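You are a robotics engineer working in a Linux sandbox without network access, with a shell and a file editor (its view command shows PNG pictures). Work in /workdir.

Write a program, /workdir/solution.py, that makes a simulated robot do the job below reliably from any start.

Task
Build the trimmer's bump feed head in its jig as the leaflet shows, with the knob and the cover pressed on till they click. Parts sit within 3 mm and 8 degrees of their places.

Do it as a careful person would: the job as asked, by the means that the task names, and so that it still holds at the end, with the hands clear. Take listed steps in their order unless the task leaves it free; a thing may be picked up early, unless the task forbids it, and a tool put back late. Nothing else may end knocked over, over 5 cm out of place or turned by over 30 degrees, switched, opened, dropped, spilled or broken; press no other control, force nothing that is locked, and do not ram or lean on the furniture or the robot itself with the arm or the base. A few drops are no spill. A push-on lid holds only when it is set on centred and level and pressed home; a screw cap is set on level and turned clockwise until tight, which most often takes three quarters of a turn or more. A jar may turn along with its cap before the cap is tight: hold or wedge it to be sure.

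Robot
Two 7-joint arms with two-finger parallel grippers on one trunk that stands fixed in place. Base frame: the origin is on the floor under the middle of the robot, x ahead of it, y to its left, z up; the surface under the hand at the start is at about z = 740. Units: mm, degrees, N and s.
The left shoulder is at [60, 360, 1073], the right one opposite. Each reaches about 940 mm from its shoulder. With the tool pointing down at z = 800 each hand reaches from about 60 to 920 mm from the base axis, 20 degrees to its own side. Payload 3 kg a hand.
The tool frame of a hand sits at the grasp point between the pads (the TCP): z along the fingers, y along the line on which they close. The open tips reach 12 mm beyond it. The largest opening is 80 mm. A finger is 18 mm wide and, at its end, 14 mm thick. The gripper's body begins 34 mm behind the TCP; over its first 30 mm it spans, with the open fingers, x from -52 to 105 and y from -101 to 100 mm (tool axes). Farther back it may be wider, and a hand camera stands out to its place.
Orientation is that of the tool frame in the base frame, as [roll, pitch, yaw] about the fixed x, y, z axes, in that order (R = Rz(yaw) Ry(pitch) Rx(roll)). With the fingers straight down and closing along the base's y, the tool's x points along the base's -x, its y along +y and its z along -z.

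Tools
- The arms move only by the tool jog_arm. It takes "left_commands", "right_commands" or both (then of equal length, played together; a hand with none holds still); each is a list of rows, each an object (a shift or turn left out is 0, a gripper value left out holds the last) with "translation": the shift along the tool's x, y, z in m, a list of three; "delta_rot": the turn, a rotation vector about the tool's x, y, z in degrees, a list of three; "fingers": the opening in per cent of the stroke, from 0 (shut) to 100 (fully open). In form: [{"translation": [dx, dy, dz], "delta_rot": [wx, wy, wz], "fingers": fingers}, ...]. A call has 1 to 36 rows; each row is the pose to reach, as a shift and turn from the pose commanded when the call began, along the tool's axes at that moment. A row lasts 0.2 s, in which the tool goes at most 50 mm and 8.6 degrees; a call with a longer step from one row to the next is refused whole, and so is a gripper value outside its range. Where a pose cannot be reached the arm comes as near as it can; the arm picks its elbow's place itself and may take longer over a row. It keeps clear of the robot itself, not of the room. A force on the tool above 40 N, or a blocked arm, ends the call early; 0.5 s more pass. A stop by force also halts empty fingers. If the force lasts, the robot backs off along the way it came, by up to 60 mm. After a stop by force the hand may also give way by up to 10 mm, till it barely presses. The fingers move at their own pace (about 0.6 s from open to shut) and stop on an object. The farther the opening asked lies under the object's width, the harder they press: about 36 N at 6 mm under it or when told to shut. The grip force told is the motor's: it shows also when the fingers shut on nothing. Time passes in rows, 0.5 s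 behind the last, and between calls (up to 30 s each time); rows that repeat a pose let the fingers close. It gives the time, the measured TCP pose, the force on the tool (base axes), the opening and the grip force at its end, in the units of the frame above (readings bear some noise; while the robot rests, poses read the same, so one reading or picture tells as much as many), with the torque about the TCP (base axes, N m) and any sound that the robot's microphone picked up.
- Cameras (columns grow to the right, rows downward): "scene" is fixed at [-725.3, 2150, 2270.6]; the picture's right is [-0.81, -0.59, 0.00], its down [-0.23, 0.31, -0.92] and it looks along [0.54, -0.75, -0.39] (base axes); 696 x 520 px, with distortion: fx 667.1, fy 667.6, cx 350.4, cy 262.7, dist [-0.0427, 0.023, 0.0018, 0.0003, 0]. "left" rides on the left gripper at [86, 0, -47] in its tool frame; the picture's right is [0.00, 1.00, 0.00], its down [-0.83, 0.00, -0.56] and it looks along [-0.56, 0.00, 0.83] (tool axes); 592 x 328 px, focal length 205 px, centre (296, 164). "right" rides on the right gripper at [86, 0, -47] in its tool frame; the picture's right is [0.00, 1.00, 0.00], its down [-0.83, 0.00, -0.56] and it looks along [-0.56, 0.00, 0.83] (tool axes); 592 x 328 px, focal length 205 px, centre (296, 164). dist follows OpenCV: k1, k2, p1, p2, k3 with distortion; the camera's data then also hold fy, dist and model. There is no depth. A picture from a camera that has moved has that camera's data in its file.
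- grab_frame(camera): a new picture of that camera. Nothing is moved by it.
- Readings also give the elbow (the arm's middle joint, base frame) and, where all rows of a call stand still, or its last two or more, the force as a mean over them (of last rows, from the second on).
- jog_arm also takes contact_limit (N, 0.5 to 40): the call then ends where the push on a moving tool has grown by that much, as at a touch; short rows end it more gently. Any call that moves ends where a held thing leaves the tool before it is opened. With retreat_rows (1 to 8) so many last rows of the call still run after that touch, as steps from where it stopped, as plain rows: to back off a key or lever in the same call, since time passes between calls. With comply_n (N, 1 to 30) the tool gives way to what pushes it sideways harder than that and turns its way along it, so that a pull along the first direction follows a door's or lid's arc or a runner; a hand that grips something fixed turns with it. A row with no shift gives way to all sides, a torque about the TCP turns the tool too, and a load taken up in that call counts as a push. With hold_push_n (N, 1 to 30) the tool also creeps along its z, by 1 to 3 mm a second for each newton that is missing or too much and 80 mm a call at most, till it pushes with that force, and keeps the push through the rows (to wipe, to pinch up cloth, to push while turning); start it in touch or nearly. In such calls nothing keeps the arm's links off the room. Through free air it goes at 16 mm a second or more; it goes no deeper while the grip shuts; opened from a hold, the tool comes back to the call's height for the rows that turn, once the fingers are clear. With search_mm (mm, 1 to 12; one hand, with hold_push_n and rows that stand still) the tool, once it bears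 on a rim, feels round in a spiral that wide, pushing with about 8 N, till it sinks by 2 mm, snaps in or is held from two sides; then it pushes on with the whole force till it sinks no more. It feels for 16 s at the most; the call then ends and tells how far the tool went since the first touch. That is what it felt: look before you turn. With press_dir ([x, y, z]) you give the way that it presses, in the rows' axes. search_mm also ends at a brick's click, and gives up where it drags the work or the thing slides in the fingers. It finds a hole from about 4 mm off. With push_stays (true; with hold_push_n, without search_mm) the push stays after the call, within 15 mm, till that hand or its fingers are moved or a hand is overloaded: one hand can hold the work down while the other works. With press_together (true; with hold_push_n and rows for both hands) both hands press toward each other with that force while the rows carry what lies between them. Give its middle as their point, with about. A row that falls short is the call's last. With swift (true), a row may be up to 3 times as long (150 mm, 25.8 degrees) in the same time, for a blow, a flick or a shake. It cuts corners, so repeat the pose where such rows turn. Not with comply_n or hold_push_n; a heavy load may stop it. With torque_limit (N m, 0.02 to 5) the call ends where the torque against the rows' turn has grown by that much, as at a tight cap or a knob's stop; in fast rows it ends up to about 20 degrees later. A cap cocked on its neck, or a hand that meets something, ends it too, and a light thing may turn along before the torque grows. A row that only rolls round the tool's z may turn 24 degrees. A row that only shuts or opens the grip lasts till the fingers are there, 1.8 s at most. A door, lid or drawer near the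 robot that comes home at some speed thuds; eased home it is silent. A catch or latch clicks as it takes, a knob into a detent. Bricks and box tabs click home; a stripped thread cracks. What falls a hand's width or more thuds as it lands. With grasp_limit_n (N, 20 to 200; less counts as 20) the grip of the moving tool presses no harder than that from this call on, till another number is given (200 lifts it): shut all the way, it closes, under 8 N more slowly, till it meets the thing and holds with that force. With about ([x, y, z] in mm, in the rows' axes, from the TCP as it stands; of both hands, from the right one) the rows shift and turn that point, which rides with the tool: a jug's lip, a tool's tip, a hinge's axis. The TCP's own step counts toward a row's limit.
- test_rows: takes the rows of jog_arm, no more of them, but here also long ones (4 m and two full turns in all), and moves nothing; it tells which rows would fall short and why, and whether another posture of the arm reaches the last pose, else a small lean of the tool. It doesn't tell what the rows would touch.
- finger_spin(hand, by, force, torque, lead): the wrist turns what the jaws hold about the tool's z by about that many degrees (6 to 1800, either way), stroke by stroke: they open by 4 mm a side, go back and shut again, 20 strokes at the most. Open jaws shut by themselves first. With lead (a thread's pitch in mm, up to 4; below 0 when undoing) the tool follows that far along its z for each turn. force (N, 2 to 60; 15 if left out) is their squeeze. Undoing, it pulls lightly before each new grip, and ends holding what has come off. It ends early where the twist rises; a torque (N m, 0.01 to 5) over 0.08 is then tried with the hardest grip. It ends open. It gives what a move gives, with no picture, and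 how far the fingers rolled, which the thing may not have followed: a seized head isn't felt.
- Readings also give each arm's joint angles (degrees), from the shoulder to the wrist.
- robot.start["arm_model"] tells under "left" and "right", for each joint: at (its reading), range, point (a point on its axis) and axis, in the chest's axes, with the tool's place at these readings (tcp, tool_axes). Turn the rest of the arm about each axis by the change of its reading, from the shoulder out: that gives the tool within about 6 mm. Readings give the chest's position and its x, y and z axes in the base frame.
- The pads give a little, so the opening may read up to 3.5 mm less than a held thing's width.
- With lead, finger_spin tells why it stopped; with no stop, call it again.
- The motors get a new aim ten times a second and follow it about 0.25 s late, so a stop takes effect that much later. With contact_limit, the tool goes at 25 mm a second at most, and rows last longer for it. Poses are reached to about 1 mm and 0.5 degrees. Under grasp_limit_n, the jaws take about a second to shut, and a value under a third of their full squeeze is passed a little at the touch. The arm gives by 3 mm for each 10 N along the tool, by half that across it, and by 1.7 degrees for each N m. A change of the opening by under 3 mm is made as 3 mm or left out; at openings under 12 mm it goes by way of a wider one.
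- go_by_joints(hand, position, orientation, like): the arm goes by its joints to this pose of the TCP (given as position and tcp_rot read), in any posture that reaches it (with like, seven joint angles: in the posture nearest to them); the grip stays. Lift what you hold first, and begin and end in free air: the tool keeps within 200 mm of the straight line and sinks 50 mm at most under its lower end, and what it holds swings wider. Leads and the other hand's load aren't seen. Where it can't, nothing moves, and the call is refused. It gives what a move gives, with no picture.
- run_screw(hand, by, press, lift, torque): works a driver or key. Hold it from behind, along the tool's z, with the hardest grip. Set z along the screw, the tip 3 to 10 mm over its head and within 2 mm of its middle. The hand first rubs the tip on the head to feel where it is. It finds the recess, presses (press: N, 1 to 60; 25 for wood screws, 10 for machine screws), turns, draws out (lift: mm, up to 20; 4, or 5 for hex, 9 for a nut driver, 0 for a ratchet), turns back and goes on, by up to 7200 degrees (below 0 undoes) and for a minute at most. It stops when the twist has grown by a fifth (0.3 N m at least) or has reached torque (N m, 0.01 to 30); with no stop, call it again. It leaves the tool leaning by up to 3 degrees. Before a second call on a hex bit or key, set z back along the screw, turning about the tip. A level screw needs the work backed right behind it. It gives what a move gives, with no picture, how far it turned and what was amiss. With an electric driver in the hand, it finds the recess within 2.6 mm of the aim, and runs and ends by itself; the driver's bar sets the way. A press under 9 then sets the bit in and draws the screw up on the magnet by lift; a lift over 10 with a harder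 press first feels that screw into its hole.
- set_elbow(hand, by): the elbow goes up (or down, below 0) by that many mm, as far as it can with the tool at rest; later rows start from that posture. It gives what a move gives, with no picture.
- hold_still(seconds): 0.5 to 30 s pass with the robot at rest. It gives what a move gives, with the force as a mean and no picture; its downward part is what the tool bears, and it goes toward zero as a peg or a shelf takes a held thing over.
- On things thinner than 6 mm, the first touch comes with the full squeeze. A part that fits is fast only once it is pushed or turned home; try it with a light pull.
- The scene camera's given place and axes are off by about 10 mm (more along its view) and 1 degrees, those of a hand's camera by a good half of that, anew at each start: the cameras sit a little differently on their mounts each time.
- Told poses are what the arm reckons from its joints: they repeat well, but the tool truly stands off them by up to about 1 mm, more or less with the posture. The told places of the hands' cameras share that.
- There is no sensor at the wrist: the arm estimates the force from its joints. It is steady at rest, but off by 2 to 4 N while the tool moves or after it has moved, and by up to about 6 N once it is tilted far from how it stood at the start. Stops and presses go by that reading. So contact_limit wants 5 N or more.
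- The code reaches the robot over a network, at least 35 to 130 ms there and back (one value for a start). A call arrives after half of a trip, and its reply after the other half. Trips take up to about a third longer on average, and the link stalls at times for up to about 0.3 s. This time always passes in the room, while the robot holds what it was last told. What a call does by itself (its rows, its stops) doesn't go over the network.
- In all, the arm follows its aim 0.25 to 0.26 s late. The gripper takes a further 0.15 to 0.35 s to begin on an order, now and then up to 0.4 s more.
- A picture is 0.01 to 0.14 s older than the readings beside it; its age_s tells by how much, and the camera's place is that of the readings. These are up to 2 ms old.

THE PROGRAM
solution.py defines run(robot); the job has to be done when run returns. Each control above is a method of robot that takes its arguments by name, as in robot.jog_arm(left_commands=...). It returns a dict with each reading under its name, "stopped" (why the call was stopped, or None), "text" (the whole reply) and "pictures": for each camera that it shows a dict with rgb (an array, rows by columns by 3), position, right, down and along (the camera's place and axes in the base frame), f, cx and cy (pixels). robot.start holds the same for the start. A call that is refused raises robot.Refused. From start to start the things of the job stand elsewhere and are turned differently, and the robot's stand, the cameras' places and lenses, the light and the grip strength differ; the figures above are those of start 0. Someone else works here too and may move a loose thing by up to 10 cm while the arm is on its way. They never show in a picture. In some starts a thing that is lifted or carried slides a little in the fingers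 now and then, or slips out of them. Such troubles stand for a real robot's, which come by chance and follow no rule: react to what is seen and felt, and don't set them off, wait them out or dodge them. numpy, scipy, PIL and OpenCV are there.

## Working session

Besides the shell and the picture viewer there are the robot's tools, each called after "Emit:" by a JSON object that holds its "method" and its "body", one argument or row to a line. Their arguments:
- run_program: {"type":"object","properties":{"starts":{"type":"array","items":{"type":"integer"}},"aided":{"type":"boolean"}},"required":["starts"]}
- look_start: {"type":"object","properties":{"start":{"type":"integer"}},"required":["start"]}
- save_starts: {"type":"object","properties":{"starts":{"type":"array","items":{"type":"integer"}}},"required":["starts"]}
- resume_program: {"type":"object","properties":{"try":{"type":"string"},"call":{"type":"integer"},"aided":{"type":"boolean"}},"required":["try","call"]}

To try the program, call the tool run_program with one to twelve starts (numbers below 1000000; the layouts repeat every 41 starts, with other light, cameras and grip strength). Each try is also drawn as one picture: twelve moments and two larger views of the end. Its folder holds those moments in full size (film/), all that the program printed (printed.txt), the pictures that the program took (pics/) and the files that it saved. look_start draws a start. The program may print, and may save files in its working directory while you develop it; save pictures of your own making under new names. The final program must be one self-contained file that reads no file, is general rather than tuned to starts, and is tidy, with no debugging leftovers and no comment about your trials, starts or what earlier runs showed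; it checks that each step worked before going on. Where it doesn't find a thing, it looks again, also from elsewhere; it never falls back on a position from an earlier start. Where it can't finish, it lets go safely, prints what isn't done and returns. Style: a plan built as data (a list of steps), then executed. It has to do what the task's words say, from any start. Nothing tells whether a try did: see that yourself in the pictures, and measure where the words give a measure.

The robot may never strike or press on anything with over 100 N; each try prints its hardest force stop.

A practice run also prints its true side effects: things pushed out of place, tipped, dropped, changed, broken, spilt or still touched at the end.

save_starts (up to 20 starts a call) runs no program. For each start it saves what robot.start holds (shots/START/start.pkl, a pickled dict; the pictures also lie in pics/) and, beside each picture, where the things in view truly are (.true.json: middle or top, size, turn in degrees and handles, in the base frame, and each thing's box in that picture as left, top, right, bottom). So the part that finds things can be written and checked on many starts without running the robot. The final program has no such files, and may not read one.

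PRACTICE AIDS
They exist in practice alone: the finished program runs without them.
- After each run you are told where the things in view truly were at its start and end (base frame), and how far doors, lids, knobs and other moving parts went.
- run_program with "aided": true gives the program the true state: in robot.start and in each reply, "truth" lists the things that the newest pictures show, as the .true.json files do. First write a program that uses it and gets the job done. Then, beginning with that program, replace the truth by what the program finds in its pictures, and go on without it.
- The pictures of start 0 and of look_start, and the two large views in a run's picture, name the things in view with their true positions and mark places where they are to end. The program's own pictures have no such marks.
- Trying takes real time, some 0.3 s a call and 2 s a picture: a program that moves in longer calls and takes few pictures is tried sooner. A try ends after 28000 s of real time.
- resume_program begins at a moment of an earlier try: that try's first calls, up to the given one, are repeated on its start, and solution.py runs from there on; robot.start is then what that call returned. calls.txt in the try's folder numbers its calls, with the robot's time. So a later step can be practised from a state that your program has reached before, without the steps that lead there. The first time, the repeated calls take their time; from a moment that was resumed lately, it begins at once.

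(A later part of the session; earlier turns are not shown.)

```bash
cd /workdir && cat src/j_job.py
```

```text
from i_grips import *  # DEV


# ---------------------------------------------------------------- the job

FEEL = "feel round for the way in"
ALONG_PADS = tuple(shift(x) for x in (1.3, -1.3, 2.6, -2.6, 3.9, -3.9))
ALL_WAYS = tuple(shift(*turn("z", way)[:3, 0] * 1.6) for way in (0, 180, 60, 240, 120, 300))
ROUND_RIM = tuple(turn("z", yaw) for yaw in (1.3, -1.3, 2.6, -2.6))


@dataclass
class Step:
    """Fitting one part."""

    words: str
    kind: Kind
    seat: np.ndarray  # the part's place in the housing's frame
    entry: float  # how far over its seat it may first meet something,
    inside: float  # and how far over it it is surely on its way home
    aids: tuple = (*ALL_WAYS, FEEL)  # what is tried in turn while it does not go in: a shift, a turn or feeling round
    click: bool = False
    onto_last: bool = False  # whether it is centred on the part before it
    spread: float = 0  # the fingers' opening as they press on it,
    ledge: float = 0  # and how far under its top they do so


PLAN = [
    Step("put the bolt into its socket", KINDS["bolt"], shift(z=31), 26, 8, (*ALONG_PADS, FEEL)),
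    Step("put an eyelet into the left slot", KINDS["eyelet"], shift(0, 44.2, 49), 19, 12, ALONG_PADS),
    Step("put an eyelet into the right slot", KINDS["eyelet"], shift(0, -44.2, 49), 19, 12, ALONG_PADS),
    Step("put the spring over the boss", KINDS["spring"], shift(z=43), 17, 6),
    Step("put the spool in", KINDS["spool"], shift(z=51.5), 26, 12),
    Step("press the knob on", KINDS["knob"], shift(z=68.7), 16, 5, click=True, onto_last=True),
    Step("press the cover on", KINDS["cover"], shift(z=57.6), 24, 8, (FEEL, *ROUND_RIM), click=True,
         spread=64, ledge=10.9),
]
DROP = []  # DEV
ATTEMPTS = 14
TOUCH, PRESS = 8, 32  # N
GIVE = 0.35  # how far the arm gives for each N
HOME = 2.2  # how far off its height a part counts as seated


class Lost(Exception):
    """The job can't go on."""


class Builder:
    """Works through the steps with one part in one hand at a time."""

    def __init__(self, robot):
        self.rig = Rig(robot)
        self.bench = Bench(self.rig)
        self.side = self.item = self.move = self.hold = None  # the hand at work, and what it holds and how

    def log(self, *words):  # DEV
        print(f"[{getattr(self.rig, 'count', 0)} t{self.rig.state['t']:.0f}]", *words)  # DEV

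    def true(self, kind, pose):  # DEV
        c = [t for t in self.rig.state.get('truth') or [] if kind in t['name']]  # DEV
        t = min(c, key=lambda t: np.linalg.norm(t['centre'] - pose[:3, 3])) if c else None  # DEV
        return t and f"TRUE-est {(t['centre'] - pose[:3, 3]).round(1)} yaw {t['yaw']} tilt {t['tilt']} (est yaw {heading(pose):.1f} tilt {tilt(pose):.1f})"  # DEV

    def tool(self):
        return self.rig.tool(self.side)

    def go(self, tool, like, load=()):
        """Takes the hand to a pose near that of a known posture."""
        joints = self.rig.arms[self.side].like(like, tool)
        if joints is None:
            raise NoWay(f"the {self.side} arm does not reach")
        self.rig.travel(self.side, joints, self.bench.things(), load)

    def slide(self, target, step=25.0):
        if not self.rig.jog(self.side, target, step):
            raise Trouble(self.rig.state["stopped"])

    def rise(self, by):
        self.slide(shift(z=by) @ self.tool(), 12)

    def bear_down(self, target, force=TOUCH):
        """Goes gently down till it bears on something, a little past the target at most; tells how far over it."""
        self.rig.jog(self.side, shift(z=-3 - GIVE * force) @ target, 2.5 if force < PRESS else 1.5,
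                     contact_limit=force)
        return self.tool()[2, 3] - target[2, 3]

    def holding(self):
        least, most = self.move.grip.widths
        return 0.75 * least - 1 < self.rig.gap(self.side) < most + 2

    def check_hold(self):
        if not self.holding():
            self.log('gap', self.rig.gap(self.side))  # DEV
            raise Moved(f"the {self.item.kind.name} is not in the fingers")

    def find(self, kind):
        """A part of this kind, seen from close by. Where none is, the table is looked over again, ever more widely."""
        bench = self.bench
        for wide in (False, True, True, None):
            tried = []
            while items := [item for item in bench.items if item not in tried and (
                    item.kind is kind or kind.skin and item.kind.skin and not (item.side and item.sure()))]:
                item = max(items, key=lambda item: (item.kind is kind, -bench.misses(item), item.stood, item.quality))
                found = self.inspect(item, item.side or SIDES[int(item.pose[1, 3] < bench.kit[1, 3] / 2)])
                if found and found.kind is kind:
                    return found
                if item.sure() and not found:
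                    break
                tried.append(found)
            if wide is not None:
                self.log('survey', wide)  # DEV
                bench.survey(wide)
        raise Lost(f"no {kind.name} is to be found")

    def inspect(self, item, side):
        try:
            return self.bench.inspect(item, side)
        except NoWay:
            return self.bench.inspect(item, SIDES[side == "left"])

    def prepare(self, step):
        """Finds the part for the step and chooses how to take it, with the arm whose camera has seen it."""
        item = self.find(step.kind)
        move = choose_move(self.bench, item, step.seat, sorted(SIDES, key=lambda side: side != item.side))
        if move.side and move.side != item.side:
            item = self.bench.inspect(item, move.side)
            if not item or item.kind is not step.kind:
                raise Moved(f"the {step.kind.name} is no longer where it was")
            move = choose_move(self.bench, item, step.seat, [move.side])
        if not move.side:
            self.bench.missed.append(item.pose)
            raise Trouble(f"no grip is found for the {step.kind.name}")
        self.side, self.item, self.move = move.side, item, move
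        self.log('prepared', item.kind.name, move.side, 'fit' if move.fitting else 'drag' if move.dragging else 'stage', round(move.cost, 1), 'tool', Rotation.from_matrix(move.grip.tool[:3, :3]).as_euler('xyz', degrees=True).round(), self.true(item.kind.name, item.pose))  # DEV

    def grasp(self, tool):
        """Goes in gently along the fingers to the tool pose, and shuts them on the part."""
        for force in (TOUCH, TOUCH + 2):
            self.rig.jog(self.side, tool, 2.5, contact_limit=force)
            if (inv(tool) @ self.tool())[2, 3] > -2:
                break
        else:
            self.bench.missed.append(tool)
            self.log('short', (inv(tool) @ self.tool())[:3, 3].round(1), self.rig.state[self.side + '_force'])  # DEV
            raise Trouble(f"the fingers met something on their way to the {self.item.kind.name}")
        for _ in range(3):
            if self.rig.fingers(self.side, 0, grasp_limit_n=self.item.kind.squeeze):
                break
        self.log('gripped', self.rig.gap(self.side), 'off', (inv(tool) @ self.tool())[:3, 3].round(1), self.true(self.item.kind.name, tool @ self.move.grip.hold))  # DEV
        if not self.holding():
            self.bench.missed.append(tool)
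        self.check_hold()
        self.hold = shift(*(inv(self.tool()) @ tool)[:3, 3] * [1, 0, 1]) @ self.move.grip.hold

    def approach(self):
        """Brings the fingers close to the part; gives the tool's pose on it, corrected by a last look."""
        item, grip = self.item, self.move.grip
        self.bench.make_room(self.side)
        self.rig.fingers(self.side, grip.opening)
        self.go(grip.tool @ shift(z=-HOVER), self.move.joints[0])
        self.bench.tag = 'confirm ' + item.kind.name  # DEV
        tool = shift(*self.bench.confirm(item, self.bench.snap(self.side))) @ grip.tool
        self.slide(tool @ shift(z=-28))
        return tool

    def take(self):
        self.grasp(self.approach())
        self.bench.items.remove(self.item)
        self.rise(42)
        self.check_hold()

    def drag(self):
        """Draws the part to its goal under the fingertips."""
        if self.bear_down(self.approach()) > 5:
            raise Trouble(f"the fingers met something on their way to the {self.item.kind.name}")
        self.slide(shift(z=-1) @ self.tool())
        self.log('on it', self.rig.state[self.side + '_force'], self.tool()[:3, 3], self.true(self.item.kind.name, self.item.pose))  # DEV
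        way = self.move.goal @ inv(self.item.pose)
        self.rig.jog(self.side, shift(z=-1.5) @ way @ self.tool(), 4, contact_limit=2 * TOUCH)
        self.log('dragged', self.rig.state[self.side + '_force'], self.tool()[:3, 3], self.true(self.item.kind.name, self.move.goal))  # DEV
        self.item.pose = self.move.goal
        self.slide(self.tool() @ shift(z=-HOVER), 10)

    def carry(self, goal, like, height):
        """Brings the part over its goal, with its foot at this height."""
        above = shift(z=height - lowest(self.item.kind, goal)) @ goal @ inv(self.hold)
        self.go(above, like, placed(self.item.kind.model, self.hold))
        self.check_hold()

    def let_go(self):
        self.rig.fingers(self.side, self.move.grip.opening)
        self.hold = None
        self.slide(self.tool() @ shift(z=-HOVER), 10)

    def put_down(self, goal, like):
        """Sets the part down at a free place."""
        grip, kind = self.move.grip, self.item.kind
        self.carry(goal, like, lowest(kind, goal) + 40)
        tool = goal @ inv(self.hold)
        self.slide(shift(z=14) @ tool)
        if self.bear_down(tool, 6) > 2.5:
            self.bear_down(tool)
        self.log('put down', round((self.tool() - tool)[2, 3], 1), self.true(kind.name, goal))  # DEV
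        self.item = Item(kind, goal @ inv(grip.slant) @ grip.rest, 1, self.side, stood=True)
        self.bench.items.append(self.item)
        self.let_go()
        self.log('let go', self.true(kind.name, self.item.pose))  # DEV

    def aim(self, step):
        """Measures the housing, and a large part in the fingers, afresh; gives the part's goal."""
        bench, kind, housing = self.bench, step.kind, self.bench.housing[self.side]
        bench.tag = 'aim ' + kind.name  # DEV
        view, seat = bench.snap(self.side), inv(housing) @ self.move.goal
        LOG[-1].update(hold=self.hold, housing=housing, goal=seat)  # DEV
        self.check_hold()
        if kind.paint:
            quality, hold = measure_held(view, kind, self.hold, self.rig.gap(self.side))
            self.log('in hand', (hold - self.hold)[:3, 3].round(1), Rotation.from_matrix((hold @ inv(self.hold))[:3, :3]).as_rotvec(degrees=True).round(1), round(quality, 2), self.true(kind.name, self.tool() @ hold))  # DEV
            if quality < 0.2:
                raise Trouble(f"the {kind.name} does not sit right in the fingers")
            self.hold = hold
        else:
            self.hold = shift(y=middle_of_fingers(view, self.rig.gap(self.side)) - self.hold[1, 3]) @ self.hold
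            self.log('in hand', self.hold[1, 3].round(1), self.true(kind.name, self.tool() @ self.hold))  # DEV
        view = view.past(placed(kind.model, view.tool @ self.hold))
        housing = bench.measure_housing(self.side, view)
        self.log('   ', self.true('housing', housing @ shift(z=35.9)))  # DEV
        self.move.goal = housing @ seat
        if not step.onto_last:
            return housing @ seat
        (last, place), others = bench.fitted[-1], placed(HOUSING, housing)
        _, found = scan([view], last.model, [housing @ place], grid(span(4, 1), span(4, 1), [0]), others, 1.0)[0]
        found = fit([view], last.model, found, (0, 1), (2, 1.5), others)
        return shift(*(found - housing @ place)[:2, 3]) @ housing @ seat

    def guide_in(self, step, goal):
        """Lowers the part towards its seat, with the step's aids where it sticks; tells how far over it it ends."""
        def sink(pose):
            over = self.bear_down(pose @ inv(self.hold))
            self.log('   sunk', round(over, 1), 'off', (inv(pose) @ self.tool() @ self.hold)[:2, 3].round(1), self.true(step.kind.name, self.tool() @ self.hold))  # DEV
            self.check_hold()
            return over

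        self.slide(shift(z=step.entry + 9) @ goal @ inv(self.hold), 12)
        over, facing = sink(goal), turn("z", heading(inv(self.hold)))
        for aid in step.aids:
            if aid is FEEL and over > (step.inside if step.click else HOME):
                self.rig.call("jog_arm", **{self.side + "_commands": [{}] * 3}, hold_push_n=10, search_mm=4,
                              press_dir=(-self.tool()[2, :3]).tolist())
                self.log('   felt', str(self.rig.state['stopped'])[:100])  # DEV
                over = sink(shift(*(self.tool() @ self.hold - goal)[:2, 3]) @ goal)
            elif aid is not FEEL and over > step.inside:
                pose = goal @ facing @ aid @ inv(facing)
                self.rise(4)
                self.slide(shift(z=over + 3) @ pose @ inv(self.hold))
                over = sink(pose)
        return over

    def press(self, step, goal, force):
        """Presses on the part with the fingertips, and tells how far over its seat it then is."""
        tool = fingertips_on([*goal[:2, 3], highest(step.kind, goal) - step.ledge], goal @ inv(self.move.grip.hold))
        self.rig.fingers(self.side, step.spread)
        self.slide(shift(z=16) @ tool)
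        over = self.bear_down(tool, force)
        if over > HOME:
            over = self.bear_down(tool, max(force, 2 * TOUCH))
        self.log('pressed', round(over, 1), self.true(step.kind.name, goal))  # DEV
        self.rise(HOVER)
        return over

    def fit_in(self, step):
        """Brings the part into its seat, lets go and feels that it is home; takes it again where it is not."""
        for _ in range(3):
            self.carry(self.move.goal, self.move.joints[1], TABLE + self.bench.top() + 20)
            if DROP and step.kind.name in DROP: DROP.remove(step.kind.name); r = np.random.default_rng(int(self.tool()[:3, 3].sum() * 100)); a = r.uniform(-28, 28, 2); self.log('TEST DROP', a); self.slide(shift(*a) @ self.tool()); self.rig.fingers(self.side, 80); self.rig.call('hold_still', seconds=1.0); self.bench.snap(self.side); self.log('landed', self.true(step.kind.name, self.move.goal)); self.check_hold()  # DEV
            goal, clicks = self.aim(step), self.rig.clicks
            over = self.guide_in(step, goal)
            if step.click and over < step.inside and self.rig.clicks == clicks:
                over = self.bear_down(shift(z=-over) @ self.tool(), PRESS)
                self.log('pushed', round(over, 1), self.rig.clicks - clicks, self.true(step.kind.name, goal))  # DEV
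            if self.rig.clicks > clicks or -2 * HOME < over < (HOME if step.click else step.inside):
                self.let_go()
                over = self.press(step, goal, PRESS if step.click and self.rig.clicks == clicks else TOUCH)
                if step.click and self.rig.clicks > clicks or abs(over) < HOME and not step.click:
                    self.bench.fitted.append((step.kind, inv(self.bench.housing[self.side]) @ goal))
                    return
                if over < -2 * HOME:
                    raise Moved(f"the {step.kind.name} is not in its seat")
                tool = shift(z=over) @ goal @ inv(self.move.grip.hold)
                self.rig.fingers(self.side, self.move.grip.opening)
                self.slide(tool @ shift(z=-28))
                self.grasp(tool)
            self.log('again', round(over, 1))  # DEV
            self.rise(step.entry + 12 - over)
        raise Trouble(f"the {step.kind.name} does not go in")

    def recover(self):
        """Gets the hand out into free air, and a part that it holds down on a free place; tells if one got lost."""
        lost = self.hold is not None and not self.holding()
        if lost:
            self.hold = None
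        if self.hold is not None:
            self.rig.jog(self.side, shift(z=max(TABLE + 130 - self.tool()[2, 3], 0)) @ self.tool(), 10)
            grip = replace(self.move.grip, tool=self.tool(), hold=self.hold)
            move = best_move(self.bench, self.side, self.item, [grip], None)
            if not move.side:
                raise Trouble(f"there is no place to put the {self.item.kind.name} down")
            self.put_down(move.goal, move.joints[1])
        elif self.side:
            self.rig.fingers(self.side, max(self.move.grip.opening, self.rig.gap(self.side)))
            if self.tool()[2, 3] < TABLE + 60 + self.bench.top():
                self.rig.jog(self.side, self.tool() @ shift(z=-HOVER), 10)
        return lost

    def do(self, step):
        failed = None
        for _ in range(ATTEMPTS):
            try:
                lost = failed and self.recover()
                if isinstance(failed, Displaced) or not self.bench.housing:
                    self.bench.explore(wide=bool(failed))
                elif lost or isinstance(failed, Moved):
                    self.bench.survey()
                failed = None
                self.prepare(step)
                if self.move.dragging:
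                    self.drag()
                    continue
                self.take()
                if self.move.fitting:
                    return self.fit_in(step)
                self.put_down(self.move.goal, self.move.joints[1])
            except Trouble as trouble:
                print(f"To {step.words}, it tries again: {trouble}.")
                failed = trouble
        raise Lost("it did not work in any attempt")

    def give_up(self):
        """Lets go of what the hand still holds: at a free place or, failing that, on what is under it."""
        for _ in range(3):
            with contextlib.suppress(Trouble):
                return self.recover()
        if self.hold is not None:
            self.bear_down(shift(z=TABLE - self.tool()[2, 3]) @ self.tool())
            self.let_go()


def run(robot):
    builder, steps = Builder(robot), list(PLAN)
    try:
        while steps:
            builder.log('=====', steps[0].words)  # DEV
            builder.do(steps[0])
            steps.pop(0)
    except Lost as trouble:
        print(f"Stopped: {trouble}. Not done: {'; '.join(step.words for step in steps)}.")
    except Exception: import traceback, sys; print(traceback.format_exc()); sys.stdout.write(traceback.format_exc()[-600:])  # DEV
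    import pickle; pickle.dump(LOG, open('data.pkl', 'wb'))  # DEV
    with contextlib.suppress(Trouble):
        if steps:
            builder.give_up()
    for side in SIDES:
        with contextlib.suppress(Trouble):
            builder.bench.park(side)
    builder.log('end')  # DEV
```

```bash
cd /workdir && cat dev/build.py dev/ed.py dev/lint.py; wc -l src/*.py; ls
```

```text
import sys,glob,re
dev='dev' in sys.argv[1:]
def conv(l):
    if '# DEV' not in l: return l
    return l.replace('print(','dprint(') if dev and not re.match(r'from [a-z]_\w+ import',l) else ''
text='\n\n'.join(''.join(map(conv,open(n))).strip('\n')+'\n' for n in sorted(glob.glob('/workdir/src/[a-z]_*.py')))
text=re.sub(r'\n{4,}','\n\n\n',text); text=re.sub(r'\n{3,}(?=    )','\n\n',text)
if dev: text=text.replace('\nTABLE = ','''
np.set_printoptions(suppress=True,linewidth=200)
import builtins
LOGFILE=open('log.txt','w')
def dprint(*a): builtins.print(*a,file=LOGFILE,flush=True)
def print(*a): dprint('!!!',*a); builtins.print(*a)
TABLE = ''',1)
open('/workdir/solution.py','w').write(text)
compile(text,'s','exec'); print(len(text.splitlines()),'lines')
def sub(p,old,new):
    p='/workdir/src/'+p; s=open(p).read(); assert s.count(old)==1,(p,s.count(old),old); open(p,'w').write(s.replace(old,new))
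def between(p,a,b,new):
    p='/workdir/src/'+p; s=open(p).read(); i=s.index(a); j=s.index(b,i) if b else len(s); open(p,'w').write(s[:i]+new+s[j:])
import ast,re,collections
src=open('/workdir/solution.py').read(); tree=ast.parse(src)
names=collections.Counter(re.findall(r'[A-Za-z_]\w*',re.sub(r'""".*?"""|#.*','',src,flags=0)))
for n in ast.walk(tree):
    if isinstance(n,(ast.FunctionDef,ast.ClassDef)) and names[n.name]<2 and n.name not in('run','__init__'): print('unused def',n.name)
    if isinstance(n,(ast.Import,ast.ImportFrom)):
        for a in n.names:
            if names[(a.asname or a.name).split('.')[0]]<2: print('unused import',a.name)
    if isinstance(n,ast.FunctionDef):
        st={x.id for x in ast.walk(n) if isinstance(x,ast.Name) and isinstance(x.ctx,ast.Store)}|{a.arg for a in n.args.args}
        ld={x.id for x in ast.walk(n) if isinstance(x,ast.Name) and isinstance(x.ctx,ast.Load)}
        if st-ld-{'_','self'}: print('unused local',n.name,st-ld-{'_','self'})
for n in tree.body:
    if isinstance(n,ast.Assign):
        for x in ast.walk(n.targets[0]):
            if isinstance(x,ast.Name) and names[x.id]<2: print('unused const',x.id)
import builtins
top={x.id for n in tree.body if isinstance(n,ast.Assign) for x in ast.walk(n.targets[0]) if isinstance(x,ast.Name)}|{n.name for n in tree.body if isinstance(n,(ast.FunctionDef,ast.ClassDef))}|{(a.asname or a.name) for n in tree.body if isinstance(n,(ast.Import,ast.ImportFrom)) for a in n.names}
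for n in tree.body:
    st={x.id for x in ast.walk(n) if isinstance(x,ast.Name) and isinstance(x.ctx,ast.Store)}|{x.arg for x in ast.walk(n) if isinstance(x,ast.arg)}|{x.name for x in ast.walk(n) if isinstance(x,(ast.FunctionDef,ast.ExceptHandler))}
    for x in ast.walk(n):
        if isinstance(x,ast.Name) and isinstance(x.ctx,ast.Load) and x.id not in st|top and not hasattr(builtins,x.id): print('UNDEFINED',x.id,x.lineno)
for i,l in enumerate(src.splitlines(),1):
    if len(l)>120: print('long',i,len(l),l.strip()[:60])
    if re.search(r'DEV|truth|\.log\(|LOG|open\(|\.tag',l) and 'np.log' not in l: print('LEFT',i,l)
   175 src/a_geometry.py
   261 src/b_motion.py
   192 src/c_vision.py
    38 src/d_models.py
    93 src/e_metal.py
   122 src/f_finding.py
   206 src/g_parts.py
   320 src/h_bench.py
   226 src/i_grips.py
   366 src/j_job.py
  1999 total
dev
pics
runs
shots
solution.py
src
start0
tab.py
```

```bash
cd /workdir && python3 dev/build.py && sed -n 1,640p solution.py
```

```text
1933 lines
"""Builds the trimmer's bump feed head in its jig, in the order of the leaflet.

Lengths are in mm, angles in degrees, poses are 4 x 4 matrices in the base frame.
"""
import contextlib
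import copy
import itertools
import re
from dataclasses import dataclass, field, replace

import cv2
import numpy as np
from scipy import ndimage
from scipy.sparse.csgraph import dijkstra
from scipy.spatial.transform import Rotation

TABLE = 740.0
SIDES = ("left", "right")


class Trouble(Exception):
    """Something did not work this time."""


class Moved(Trouble):
    """A part is not where it was last seen."""


class Displaced(Trouble):
    """The housing is not where it was last seen."""


class NoWay(Trouble):
    """An arm has no free way to where it should go, and has not moved."""


# ---------------------------------------------------------------- geometry

def shift(x=0.0, y=0.0, z=0.0):
    pose = np.eye(4)
    pose[:3, 3] = x, y, z
    return pose


def turn(axes, *angles):
    pose = np.eye(4)
    pose[:3, :3] = Rotation.from_euler(axes, [angles], degrees=True).as_matrix()[0]
    return pose


def nudge(pose, by):
    """The pose shifted by by[:3] and turned about its own origin by by[3:], in base axes."""
    moved = pose.copy()
    moved[:3, :3] = Rotation.from_rotvec(by[3:6], degrees=True).as_matrix() @ pose[:3, :3]
    moved[:3, 3] += by[:3]
    return moved


def apply(pose, points):
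    """Points carried by one pose or by a stack of poses."""
    return points @ np.swapaxes(pose[..., :3, :3], -1, -2) + pose[..., None, :3, 3]


def fingers_down(yaw=0.0, lean=0.0):
    """The tool's turn; at yaw 0 its camera looks ahead, and a lean points the fingers ahead."""
    return turn("yz", 180 - lean, yaw)


def heading(pose):
    return np.degrees(np.arctan2(pose[1, 0], pose[0, 0]))


def tilt(pose):
    return np.degrees(np.arccos(np.clip(pose[2, 2], -1, 1)))


def grid(*axes):
    return np.array(list(itertools.product(*axes)), float)


def span(reach, step):
    count = int(round(reach / step))
    return np.arange(-count, count + 1) * float(step)


def unit(vectors):
    return vectors / (np.linalg.norm(vectors, axis=-1, keepdims=True) + 1e-9)


def inv(pose):
    return np.linalg.inv(pose)


class Solid:
    """A box (size: its half widths), or a cylinder or hexagon (size: its radius), from z0 to z1.

    A cylinder may be bored, and slit so far to both sides of its y axis.
    """

    def __init__(self, kind, size, z0, z1, at=np.eye(4), bore=0.0, slit=0.0):
        self.kind, self.size, self.bore, self.slit = kind, size, bore, slit
        self.half = (z1 - z0) / 2
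        self.pose = at @ shift(z=z0 + self.half)
        self.extent = np.array([*size, self.half] if kind == "box" else [size, size, self.half])

    def moved(self, pose):
        return Solid(self.kind, self.size, -self.half, self.half, pose @ self.pose, self.bore, self.slit)

    def distance(self, points):
        """Signed distance from the surface."""
        x, y, z = np.moveaxis(np.abs((points - self.pose[:3, 3]) @ self.pose[:3, :3]), -1, 0)
        if self.kind == "box":
            x, y = x - self.size[0], y - self.size[1]
            side = np.where((x > 0) & (y > 0), np.hypot(x, y), np.maximum(x, y))
        elif self.kind == "hexagon":
            side = np.maximum(y, 0.866 * x + 0.5 * y) - 0.866 * self.size
        else:
            radius = np.hypot(x, y)
            side = np.maximum(radius - self.size, self.bore - radius if self.bore else -np.inf)
            side = np.maximum(side, self.slit - x if self.slit else -np.inf)
        z = z - self.half
        return np.where((side > 0) & (z > 0), np.hypot(side, z), np.maximum(side, z))

    def corners(self):
        return apply(self.pose, grid(*[(-1, 1)] * 3) * self.extent)

    def edges(self, step, eye=None):
        """Points along the edges and the edges' directions; for an eye, a cylinder's outline too."""
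        up, lines, uprights = np.array([0, 0, self.half]), [], []
        if self.kind == "round":
            for radius in filter(None, (self.size, self.bore)):
                angle = np.linspace(0, 2 * np.pi, max(8, int(6.3 * radius / step)), endpoint=False)
                ring = np.c_[np.cos(angle), np.sin(angle), 0 * angle]
                lines += [(radius * ring + end, np.cross([0, 0, 1], ring)) for end in (up, -up)]
            if eye is not None:
                x, y, _ = (eye - self.pose[:3, 3]) @ self.pose[:3, :3]
                if np.hypot(x, y) > self.size:
                    angle = np.arctan2(y, x) + np.arccos(self.size / np.hypot(x, y)) * np.array([1, -1])
                    uprights = self.size * np.c_[np.cos(angle), np.sin(angle), 0 * angle]
        else:
            angle = np.radians(np.arange(0, 360, 60))
            uprights = (self.extent * [(1, 1, 0), (-1, 1, 0), (-1, -1, 0), (1, -1, 0)] if self.kind == "box"
                        else self.size * np.c_[np.cos(angle), np.sin(angle), 0 * angle])
            for a, b in zip(uprights, np.roll(uprights, 1, 0)):
                lines += [segment(a + end, b + end, step) for end in (up, -up)]
        lines += [segment(foot - up, foot + up, step) for foot in uprights]
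        points, directions = join(lines)
        kept = np.abs(points[:, 0]) >= self.slit
        return apply(self.pose, points[kept]), directions[kept] @ self.pose[:3, :3].T


def segment(a, b, step):
    count = int(round(np.linalg.norm(b - a) / step))
    return a + (np.arange(count)[:, None] + 0.5) / max(count, 1) * (b - a), np.tile(unit(b - a), (count, 1))


def join(lines):
    return np.vstack([line[0] for line in lines]), np.vstack([line[1] for line in lines])


def placed(solids, pose):
    return [solid.moved(pose) for solid in solids]


def distance(solids, points, within=60.0):
    """Each point's distance from the nearest solid, told exactly up to `within`."""
    nearest = np.full(points.shape[:-1], within)
    if points.size:
        flat = points.reshape(-1, 3)
        low, high = flat.min(0) - within, flat.max(0) + within
        for solid in solids:
            reach = np.abs(solid.pose[:3, :3]) @ solid.extent
            if np.all(solid.pose[:3, 3] + reach > low) and np.all(solid.pose[:3, 3] - reach < high):
                nearest = np.minimum(nearest, solid.distance(points))
    return nearest


# ---------------------------------------------------------------- the arms

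CAMERA = shift(86, 0, -47) @ turn("zy", 90, -34.2)
FREE_AIR = 12.0
CAUTION = 15.0

# Room that the arms keep out of: round the head's mast, and outside the right upper arm,
# where the workshop's pillar may stand out of the cameras' sight.
KEEP_OUT = [Solid("round", 70, 0, 2500), Solid("hexagon", 200, 0, 2500, shift(293, -559) @ turn("z", 45))]

# How far each elbow may be swung to the left of the line from its shoulder to its hand.
SWINGS = {"left": (0, -60, 60, -130, 130), "right": (40, 80, 120, 160, 200, 240)}


def finger_solids(opening):
    return [Solid("box", (9, thick / 2), z0, z1, shift(y=sign * (opening / 2 + inset + thick / 2)))
            for sign in (1, -1) for inset, thick, z0, z1 in ((0, 14, -8, 12), (2, 18, -22, -8), (8, 19, -34, -22))]


PALM = [Solid("box", (20, 101), -100, -34), Solid("box", (7, 101), -67, -34),
        Solid("box", (16, 15), -83, -47, shift(-36)), Solid("box", (32, 8), -100, -64, shift(50)),
        Solid("box", (12, 12), -26, -4, CAMERA), Solid("round", 48, -160, -100)]


def cloud(solids, step):
    """Points on the solids' edges and corners."""
    return np.vstack([solid.edges(step)[0] for solid in solids]
                     + [solid.corners() for solid in solids if solid.kind == "box"])


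def hand_cloud(opening, load=()):
    return np.vstack([cloud(PALM, 13), cloud([*finger_solids(opening), *load], 8)])


def hand_room(tools, hand, things, bounds):
    """Room round each of the hand's points at each tool pose."""
    points = apply(tools, hand)
    return np.minimum(distance(things, points), distance(bounds, points) - CAUTION)


class Arm:
    """Kinematics of one arm, for many postures at a time."""

    LINK_RADII = np.array([62] * 3 + [58] * 3 + [56] * 3 + [32] * 4 + [50] * 5)

    def __init__(self, start, side):
        model = start["arm_model"][side]
        chest = shift(*start["chest position"])
        chest[:3, :3] = np.array(start["chest axes"]).T
        self.signs = np.where(np.arange(7) % 2, 1, np.sign(model["axis"][0][2]))  # one arm's readings are mirrored
        self.zero, self.swings = self.signs * model["at"], np.array(SWINGS[side], float)
        self.limits = np.sort(self.signs[:, None] * model["range"]) + [6, -6]
        self.limits[3, 0] = 36  # short of a stretched arm
        self.points = apply(chest, np.array(model["point"]))
        self.axes = unit(self.signs[:, None] * model["axis"] @ chest[:3, :3].T)
        self.tool = shift(*model["tcp"])
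        self.tool[:3, :3] = Rotation.from_matrix(np.array(model["tool_axes"]).T).as_matrix()
        self.tool = chest @ self.tool

    def forward(self, joints):
        """Tool poses, and a point and the direction of each joint's axis."""
        poses, points, axes = np.tile(np.eye(4), (len(joints), 1, 1)), [], []
        for point, axis, angle in zip(self.points, self.axes, np.radians(joints - self.zero).T):
            points.append(poses[:, :3, :3] @ point + poses[:, :3, 3])
            axes.append(poses[:, :3, :3] @ axis)
            twist = np.zeros((4, 4))
            twist[:3, :3], twist[:3, 3] = np.cross(np.eye(3), axis), np.cross(point, axis)
            angle = angle[:, None, None]
            poses = poses @ (np.eye(4) + np.sin(angle) * twist + (1 - np.cos(angle)) * (twist @ twist))
        return poses @ self.tool, np.stack(points, 1), np.stack(axes, 1)

    def leftward(self, tools):
        """The level direction across the line from the shoulder to each wrist."""
        return unit(np.cross([0, 0, 1], tools[:, :3, 3] - 200 * tools[:, :3, 2] - self.points[0]))

    def swing(self, joints):
        tools, points, _ = self.forward(joints)
        return ((points[:, 3] - self.points[0]) * self.leftward(tools)).sum(1)

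    def inverse(self, tools, swings, seeds=None):
        """Joints for the tool poses with the elbow so far swung, and which of them get there."""
        leftward = self.leftward(tools)
        if seeds is None:
            bearing = np.degrees(np.arctan2(-leftward[:, 0], leftward[:, 1]))
            yaw = np.degrees(np.arctan2(-tools[:, 0, 1], tools[:, 1, 1]))
            seeds = np.tile([0.0, 35, 0, 100, 0, 55, 0], (len(tools), 1))
            seeds[:, 0], seeds[:, 2], seeds[:, 4] = bearing + 0.35 * swings, -0.35 * swings, 0.2 * swings
            least = self.limits[6].mean() - 180
            seeds[:, 6] = (bearing - yaw - 0.1 * swings - least) % 360 + least
        joints, busy = seeds.copy(), np.arange(len(seeds))
        for _ in range(30):
            now, points, axes = self.forward(joints[busy])
            have, want, left = now[:, :3, :3], tools[busy, :3, :3], leftward[busy, None]
            error = np.c_[tools[busy, :3, 3] - now[:, :3, 3], 150 * np.cross(have, want, axis=1).sum(2),
                          swings[busy] - ((points[:, 3:4] - self.points[0]) * left).sum(2)[:, 0]]
            short = (np.abs(error[:, :6]).max(1) > 0.1) | (np.abs(error[:, 6]) > 3) | ((have * want).sum((1, 2)) < 2)
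            elbow = (np.cross(axes, points[:, 3:4] - points) * left).sum(2) * (np.arange(7) < 3)
            rates = np.dstack([np.cross(axes, now[:, None, :3, 3] - points), 300 * axes, elbow])[short]
            busy = busy[short]
            if not len(busy):
                break
            step = rates @ np.linalg.solve(rates.transpose(0, 2, 1) @ rates + 60 * np.eye(7), error[short, :, None])
            step = np.degrees(step[..., 0])
            step /= np.maximum(1, np.abs(step).max(1, keepdims=True) / 22)
            joints[busy] = np.clip(joints[busy] + step, *self.limits.T)
        return joints, ~np.isin(np.arange(len(seeds)), busy)

    def raised(self, joints):
        """Postures like this one with the hand higher up."""
        tool = self.forward(joints[None])[0][0]
        inward = unit((self.points[0] - tool[:3, 3]) * [1, 1, 0])
        lifts = ((0, 50), (20, 130), (40, max(TABLE + 340 - tool[2, 3], 20)))
        tools = np.array([shift(*(back * inward + [0, 0, up])) @ tool for back, up in lifts])
        lifted, there = self.inverse(tools, self.swing(joints[None]).repeat(3), np.tile(joints, (3, 1)))
        return lifted[there]

    def like(self, joints, tool):
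        """A posture like this one for a tool pose nearby."""
        found, there = self.inverse(tool[None], self.swing(joints[None]), joints[None])
        return found[0] if there[0] else None

    def stops(self, a, b):
        """A joint move cut into short pieces, with the tool kept from sagging between its ends."""
        joints = np.linspace(a, b, int(np.max(np.abs(b - a) / [45, 30, 45, 45, 60, 60, 150])) + 2)
        tools = self.forward(joints)[0]
        tools[:, 2, 3] = np.maximum(tools[:, 2, 3], np.linspace(tools[0, 2, 3], tools[-1, 2, 3], len(joints)))
        lifted, there = self.inverse(tools, self.swing(joints), joints)
        return np.where(there[:, None], lifted, joints)

    def strain(self, joints):
        """Grows towards the joints' limits and with a twisted upper arm or forearm."""
        slack = np.minimum(joints - self.limits[:, 0], self.limits[:, 1] - joints)
        return 3 * (np.maximum(1 - slack / 22, 0) ** 2).sum(1) + (joints[:, [2, 4]] ** 2).sum(1) / 100 ** 2

    def links(self, joints):
        """Centres of the spheres that cover the links."""
        _, points, axes = self.forward(joints)
        upper, elbow, wrist, flange = (points[:, j] for j in (2, 3, 4, 6))
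        centres = [upper - back * axes[:, 2] for back in (30, 100, 170)]
        centres += [elbow + aside * axes[:, 3] for aside in (-55, 0, 55)]
        centres += [wrist - back * axes[:, 4] for back in (330, 270, 210)]
        centres += [wrist - back * axes[:, 4] + aside * axes[:, 5] for back in (140, 80) for aside in (-80, 80)]
        centres += [wrist + aside * axes[:, 5] for aside in (-75, 0, 75)]
        centres += [flange - back * axes[:, 6] for back in (70, 140)]
        return np.stack(centres, 1)

    def link_room(self, joints, things, bounds):
        solids = [solid for solid in things if solid.extent.max() > 40] + bounds
        return distance(solids, self.links(joints), 150.0) - self.LINK_RADII


class Rig:
    """The robot, moved so that it keeps clear of the things it is told about."""

    def __init__(self, robot):
        self.robot, self.state, self.clicks, self.random = robot, robot.start, 0, np.random.default_rng(0)
        self.arms = {side: Arm(robot.start, side) for side in SIDES}
        self.parked = {side: self.joints(side) for side in SIDES}  # where each arm waits while the other works

    def tool(self, side):
        return shift(*self.state[side + "_position"]) @ turn("xyz", *self.state[side + "_tcp_rot"])
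< truncated lines 340-377 >
... hand, things, margin=FREE_AIR):
        """For each tool pose the best joints, and their cost: infinite where there is no way."""
        arm, count, bounds = self.arms[side], len(SWINGS[side]), self.out_of_bounds(side, self.parked.get)
        best, cost = np.zeros((len(tools), 7)), np.full(len(tools), np.inf)
        near = np.flatnonzero(np.linalg.norm(tools[:, :3, 3] - 207 * tools[:, :3, 2] - arm.points[0], axis=1) < 810)
        room = hand_room(tools[near], hand, things, bounds).min(1, initial=60)
        near, room = near[room > margin], room[room > margin]
        joints, there = arm.inverse(np.repeat(tools[near], count, 0), np.tile(arm.swings, len(near)))
        costs = np.full(len(joints), np.inf)
        spare = arm.link_room(joints[there], things, bounds).min(1, initial=60) - CAUTION
        costs[there] = np.where(spare > 0, arm.strain(joints[there]) + 2 * np.exp(-np.abs(spare) / 12), np.inf)
        choice = costs.reshape(-1, count).argmin(1) + count * np.arange(len(near))
        best[near], cost[near] = joints[choice], costs[choice] + 3 * np.exp((margin - room) / 3)
        return best, cost

    def route(self, side, goal, hand, things):
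        """Postures, a short joint move apart, that lead to the goal through free air."""
        arm, start, bounds = self.arms[side], self.joints(side), self.out_of_bounds(side, self.joints)

        def room(joints):
            return np.hstack([hand_room(arm.forward(joints)[0], hand, things, bounds),
                              arm.link_room(joints, things, bounds) + FREE_AIR / 2])

        def leg(a, b):
            stops = arm.stops(nodes[a], nodes[b])
            path = np.vstack([np.linspace(p, q, int(np.abs(p - q).max() / 4) + 3) for p, q in zip(stops, stops[1:])])
            needed = np.minimum(FREE_AIR, np.minimum(at_start if a == 0 else np.inf, at_goal) - 2)
            return list(stops[1:]) if np.all(room(path) > needed) else None

        inward = 45 if side == "right" else -10
        nodes = np.array([start, goal, *arm.raised(start), *arm.raised(goal),
                          np.r_[inward - start[2], start[1:]], np.r_[inward - 12 - start[2], start[1:]],
                          [inward, -5, 0, 115, 0, 70, start[6]], [inward + 25, 5, -25, 104, 0, 72, goal[6]]])
        at_start, at_goal = room(nodes[:2])
        blends = self.random.uniform(nodes.min(0), nodes.max(0), (60, 7))
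        blends = blends[(room(blends).min(1) > 2 * FREE_AIR) & (arm.forward(blends)[0][:, 2, 3] > TABLE + 250)][:12]
        nodes, tolls = np.vstack([nodes, blends]), np.repeat([15, 150], [len(nodes), len(blends)])
        lengths, legs = np.abs(nodes[:, None] - nodes).max(2) + tolls, {}
        while (before := dijkstra(lengths, indices=0, return_predecessors=True)[1])[1] >= 0:
            pairs = [(before[1], 1)]
            while pairs[0][0]:
                pairs.insert(0, (before[pairs[0][0]], pairs[0][0]))
            blocked = next((pair for pair in pairs if not (legs.get(pair) or legs.setdefault(pair, leg(*pair)))), None)
            if blocked is None:
                return [joints for pair in pairs for joints in legs[pair]]
            lengths[blocked] = np.inf
        raise NoWay(f"the {side} arm has no free way")

    def travel(self, side, goal, things, load=()):
        for joints in self.route(side, goal, hand_cloud(self.gap(side), load), things):
            tool = self.arms[side].forward(joints[None])[0][0]
            self.call("go_by_joints", hand=side, position=tool[:3, 3].tolist(),
                      like=(self.arms[side].signs * joints).tolist(),
                      orientation=Rotation.from_matrix(tool[:3, :3]).as_euler("xyz", degrees=True).tolist())
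            astray = np.ptp(self.arms[side].links(np.array([joints, self.joints(side)])), axis=0).max()
            if self.state["stopped"] or astray > 40:
                raise Trouble(f"the {side} arm did not get where it was sent: {self.state['stopped']}")


# ---------------------------------------------------------------- pictures

class View:
    """One picture of a hand camera. That camera's pictures share the correction of its mount and colours."""

    def __init__(self, picture, tool, opening, mount, gain=1.0):
        self.rgb = np.asarray(picture["rgb"], np.float32) * np.float32(gain)
        self.told = shift(*picture["position"])
        self.told[:3, :3] = Rotation.from_matrix(np.c_[picture["right"], picture["down"], picture["along"]]).as_matrix()
        self.focus, self.centre = picture["f"], np.array([picture["cx"], picture["cy"]]) - 0.5
        self.tool, self.mount = tool, mount
        self.fingers = placed(finger_solids(opening), tool)
        self.fields = {}
        self.blocked = self.covered([], 3).astype(np.float32)

    def from_hand(self, squash):
        """The same picture in the tool's frame, for a thing that the fingers squash to this share of its width."""
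        view = copy.copy(self)
        view.told = np.diag([1, squash, 1, 1]) @ inv(self.tool) @ self.told
        view.fingers, view.tool = placed(self.fingers, inv(self.tool)), np.eye(4)
        return view

    def past(self, solids):
        """The same picture without what these solids hide."""
        view = copy.copy(self)
        view.blocked = self.covered(solids, 2).astype(np.float32)
        return view

    def camera(self, mount=None):
        return self.told @ nudge(np.eye(4), self.mount if mount is None else mount)

    def eye(self):
        return self.camera()[:3, 3]

    def pixel(self, point):
        """The width of a pixel at that point."""
        return max((point - self.eye()) @ self.told[:3, 2], 30) / self.focus

    def project(self, points, mount=None):
        """Columns and rows; far outside the picture for what lies behind the camera."""
        camera = self.camera(mount)
        local = (points - camera[:3, 3]) @ camera[:3, :3]
        return local[..., :2] * (self.focus / np.maximum(local[..., 2:], 1e-2)) + self.centre

    def covered(self, solids, grow):
        """The pixels that the solids or the fingers take up."""
        mask = np.zeros(self.rgb.shape[:2], np.uint8)
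        for solid in [*solids, *self.fingers]:
            points = solid.edges(max(solid.extent.max() / 12, 1))[0]
            pixels = self.project(np.vstack([points, solid.corners()]) if solid.kind == "box" else points)
            pixels = pixels[np.abs(pixels).max(1) < 4000]
            if len(pixels) > 2:
                cv2.fillConvexPoly(mask, cv2.convexHull(np.round(pixels).astype(np.int32)), 1)
        return cv2.dilate(mask, cv2.getStructuringElement(cv2.MORPH_ELLIPSE, (2 * grow + 1,) * 2)) > 0

    def tint(self, *weights):
        """How far each pixel's colour leans to this mix of red, green and blue, whatever its brightness."""
        smooth = cv2.GaussianBlur(self.rgb, (0, 0), 0.8)
        return smooth @ np.float32(weights) / (smooth.mean(2) + 15)

    def edge_field(self, blur):
        """Edge direction as a doubled angle, near 1 in length on a clear edge and near 0 on a plain surface."""
        if blur not in self.fields:
            smooth = np.log(cv2.GaussianBlur(self.rgb, (0, 0), blur) + 30)
            across, down = (cv2.Sobel(smooth, cv2.CV_32F, *order, scale=1 / 8) for order in ((1, 0), (0, 1)))
            energy = (across ** 2 + down ** 2).sum(2)
            floor = 6 * np.percentile(energy, 30) + 0.0004 / blur ** 2
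            ridge = cv2.dilate(energy, np.ones((2 * int(blur + 0.5) + 1,) * 2, np.uint8))
            doubled = np.dstack([(across ** 2 - down ** 2).sum(2), 2 * (across * down).sum(2)])
            self.fields[blur] = doubled / (ridge + floor)[..., None]
        return self.fields[blur]

    def shows(self, points, solids):
        """Which points are in the picture, and not behind the solids or the fingers."""
        pixels = self.project(points)
        seen = np.all((pixels > 3) & (pixels < np.array(self.rgb.shape[1::-1]) - 4), 1)
        seen &= lookup(self.blocked, pixels) == 0
        rays = unit(self.eye() - points[seen])[:, None] * np.geomspace(0.7, 120, 26)[:, None]
        seen[seen] = distance(solids, points[seen, None] + rays, 0.0).min(1) > -0.15
        return seen

    def traced(self, points, directions, solids):
        """Those points of some lines that this view shows, and the lines' normals in the picture."""
        seen = self.shows(points, solids)
        points, directions = points[seen], directions[seen]
        along = self.project(points + 0.1 * directions) - self.project(points)
        kept = np.linalg.norm(along, axis=1) * np.linalg.norm(points - self.eye(), axis=1) > 0.02 * self.focus
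        return points[kept], unit(along[kept])[:, ::-1] * [-1, 1]

    def outline(self, solids, spacing, others=()):
        """The solids' edges, traced with points so many pixels apart."""
        lines = [solid.edges(spacing * self.pixel(solid.pose[:3, 3]), self.eye()) for solid in solids]
        return self.traced(*join(lines), [*solids, *others])

    def agreement(self, points, normals, blur):
        """From -1 to 1: how well the picture's edges at the points lie across the normals."""
        doubled = np.c_[normals[:, 0] ** 2 - normals[:, 1] ** 2, 2 * normals[:, 0] * normals[:, 1]]
        return (lookup(self.edge_field(blur), self.project(points)) * doubled).sum(-1)

    def nearest_edges(self, points, normals, reach):
        """For each point the pixel of the best edge along its normal, and from 0 to 1 how clear that edge is."""
        pixels, steps = self.project(points), span(reach + 1.5, 0.25)
        lines = pixels[:, None] + steps[:, None] * normals[:, None]
        profile = sum(lookup(self.rgb, lines + aside * normals[:, None, ::-1] * [1, -1], cv2.INTER_CUBIC)
                      for aside in (-1, 0, 1)) / 3
        slope = np.linalg.norm(profile[:, 4:] - profile[:, :-4], axis=2) / (profile.mean((1, 2))[:, None] + 30)
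        steps, rows = steps[2:-2], np.arange(len(points))[:, None]
        summit = ndimage.maximum_filter1d(slope, 5) == slope
        summit[:, :3] = summit[:, -3:] = False
        merit = summit * np.sqrt(slope) * np.exp(-0.5 * (steps / (0.7 * reach)) ** 2)
        window = np.clip(merit.argmax(1), 3, len(steps) - 4)[:, None] + np.arange(-3, 4)
        crest = slope[rows, window]
        weights = crest - crest.min(1, keepdims=True) + 1e-9
        offsets = (weights * steps[window]).sum(1) / weights.sum(1)
        clearness = summit.any(1) * crest[:, 3] ** 2 / (crest[:, 3] ** 2 + 0.08 ** 2)
        return pixels + offsets[:, None] * normals, clearness


def lookup(image, pixels, how=cv2.INTER_LINEAR):
    """The image's values at any array of pixel places, 0 outside it."""
    flat = pixels.reshape(-1, 2).astype(np.float32)
    rows = np.pad(flat, ((0, 1024 - len(flat) % 1024), (0, 0))).reshape(-1, 1024, 2)
    values = cv2.remap(image.astype(np.float32, copy=False), rows, None, how)
    return values.reshape(-1, *image.shape[2:])[:len(flat)].reshape(pixels.shape[:-1] + image.shape[2:])


def top_map(views, images, weights, cells):
    """The views' images laid on the cells and averaged, and the weight that each cell got."""
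    total = count = 0
    for view, image, weight in zip(views, images, weights):
        pixels = view.project(cells)
        total, count = total + lookup(image * weight, pixels), count + lookup(weight, pixels)
    return total / np.maximum(count, 1e-3), count


# ---------------------------------------------------------------- fitting models to pictures

FLAT, RAISED, TILTING, ANY_WAY = (0, 1, 5), (0, 1, 2, 5), (0, 1, 2, 3, 4), range(6)
MOUNT_DOUBT = np.array([4, 4, 9, 0.6, 0.6, 0.6])


def score(views, model, pose, others=(), blur=1.0):
    """The mean agreement of the pictures with the model's edges."""
    votes = np.concatenate([view.agreement(*view.outline(placed(model, pose), 2.5, others), blur) for view in views])
    return votes.sum() / (len(votes) + 20)


def scan(views, model, poses, offsets, others=(), blur=1.5):
    """Tries each pose at each offset; gives for each pose the best score and place, the best first."""
    results = []
    for pose in poses:
        total, count = np.zeros(len(offsets)), 20
        for view in views:
            points, normals = view.outline(placed(model, pose), 2.5 * blur, others)
            total += view.agreement(points + offsets[:, None], normals, blur).sum(1)
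            count += len(points)
        results.append((total.max() / count, shift(*offsets[total.argmax()]) @ pose))
    return sorted(results, key=lambda result: -result[0])


def fit(views, model, pose, free, reaches=(3, 2, 1.5), others=(), mount=None):
    """Moves the model in its free ways till its edges lie on the pictures'; corrects a camera's mount as well."""
    free = [*free, *range(6, 6 if mount is None else 12)]
    for reach in reaches:
        matches = []
        for view in views:
            points, normals = view.outline(placed(model, pose), 3, others)
            if len(points):
                matches.append((view, apply(inv(pose), points), normals, *view.nearest_edges(points, normals, reach)))
        if not matches:
            break

        def misses(change):
            return np.concatenate([((view.project(apply(nudge(pose, change), local), view.mount + change[6:]) - found)
                                    * normals).sum(1) for view, local, normals, found, _ in matches])

        missed, clearness = misses(np.zeros(12)), np.concatenate([match[-1] for match in matches])
        rates = np.array([(misses(0.01 * axis) - missed) / 0.01 for axis in np.eye(12)[free]])
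        stiffness = np.r_[np.full(6, 0.05), 10 / MOUNT_DOUBT ** 2][free]
        held = np.r_[np.zeros(6), np.zeros(6) if mount is None else mount][free]
        change = np.zeros(12)
        for softness in np.geomspace(reach, max(reach / 4, 0.5), 8):
            weighted = rates * clearness / (1 + ((missed + change[free] @ rates) / softness) ** 2)
            pull = weighted @ missed + stiffness * held
            change[free] = -np.linalg.solve(weighted @ rates.T + np.diag(stiffness), pull)
        pose = nudge(pose, change)
        if mount is not None:
            mount += change[6:]
    return pose


# ---------------------------------------------------------------- the kit

def rounds(*sizes, at=np.eye(4)):
    return [Solid("round", radius, z0, z1, at) for radius, z0, z1 in sizes]


def mirrored(size, z0, z1, x, y):
    return [Solid("box", size, z0, z1, shift(*at)) for at in {(x, y), (-x, y), (x, -y), (-x, -y)}]


# The kit's frame has its origin on the table under the housing, and x points to the leaflet.
BOARD = [Solid("box", (100, 240), 2, 14, shift(20))]
FIXTURES = [*rounds((34, 14, 30), (21, 30, 34), at=shift(50, -180)), *rounds((15.3, 14, 18), at=shift(-30, -105)),
            *rounds((8.2, 14, 36), at=shift(-35, 95)), *rounds((9, 14, 22), at=shift(65, 95)),
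            *rounds((11.2, 14, 20), at=shift(55, 180)), Solid("box", (33, 33), 14, 26),
```

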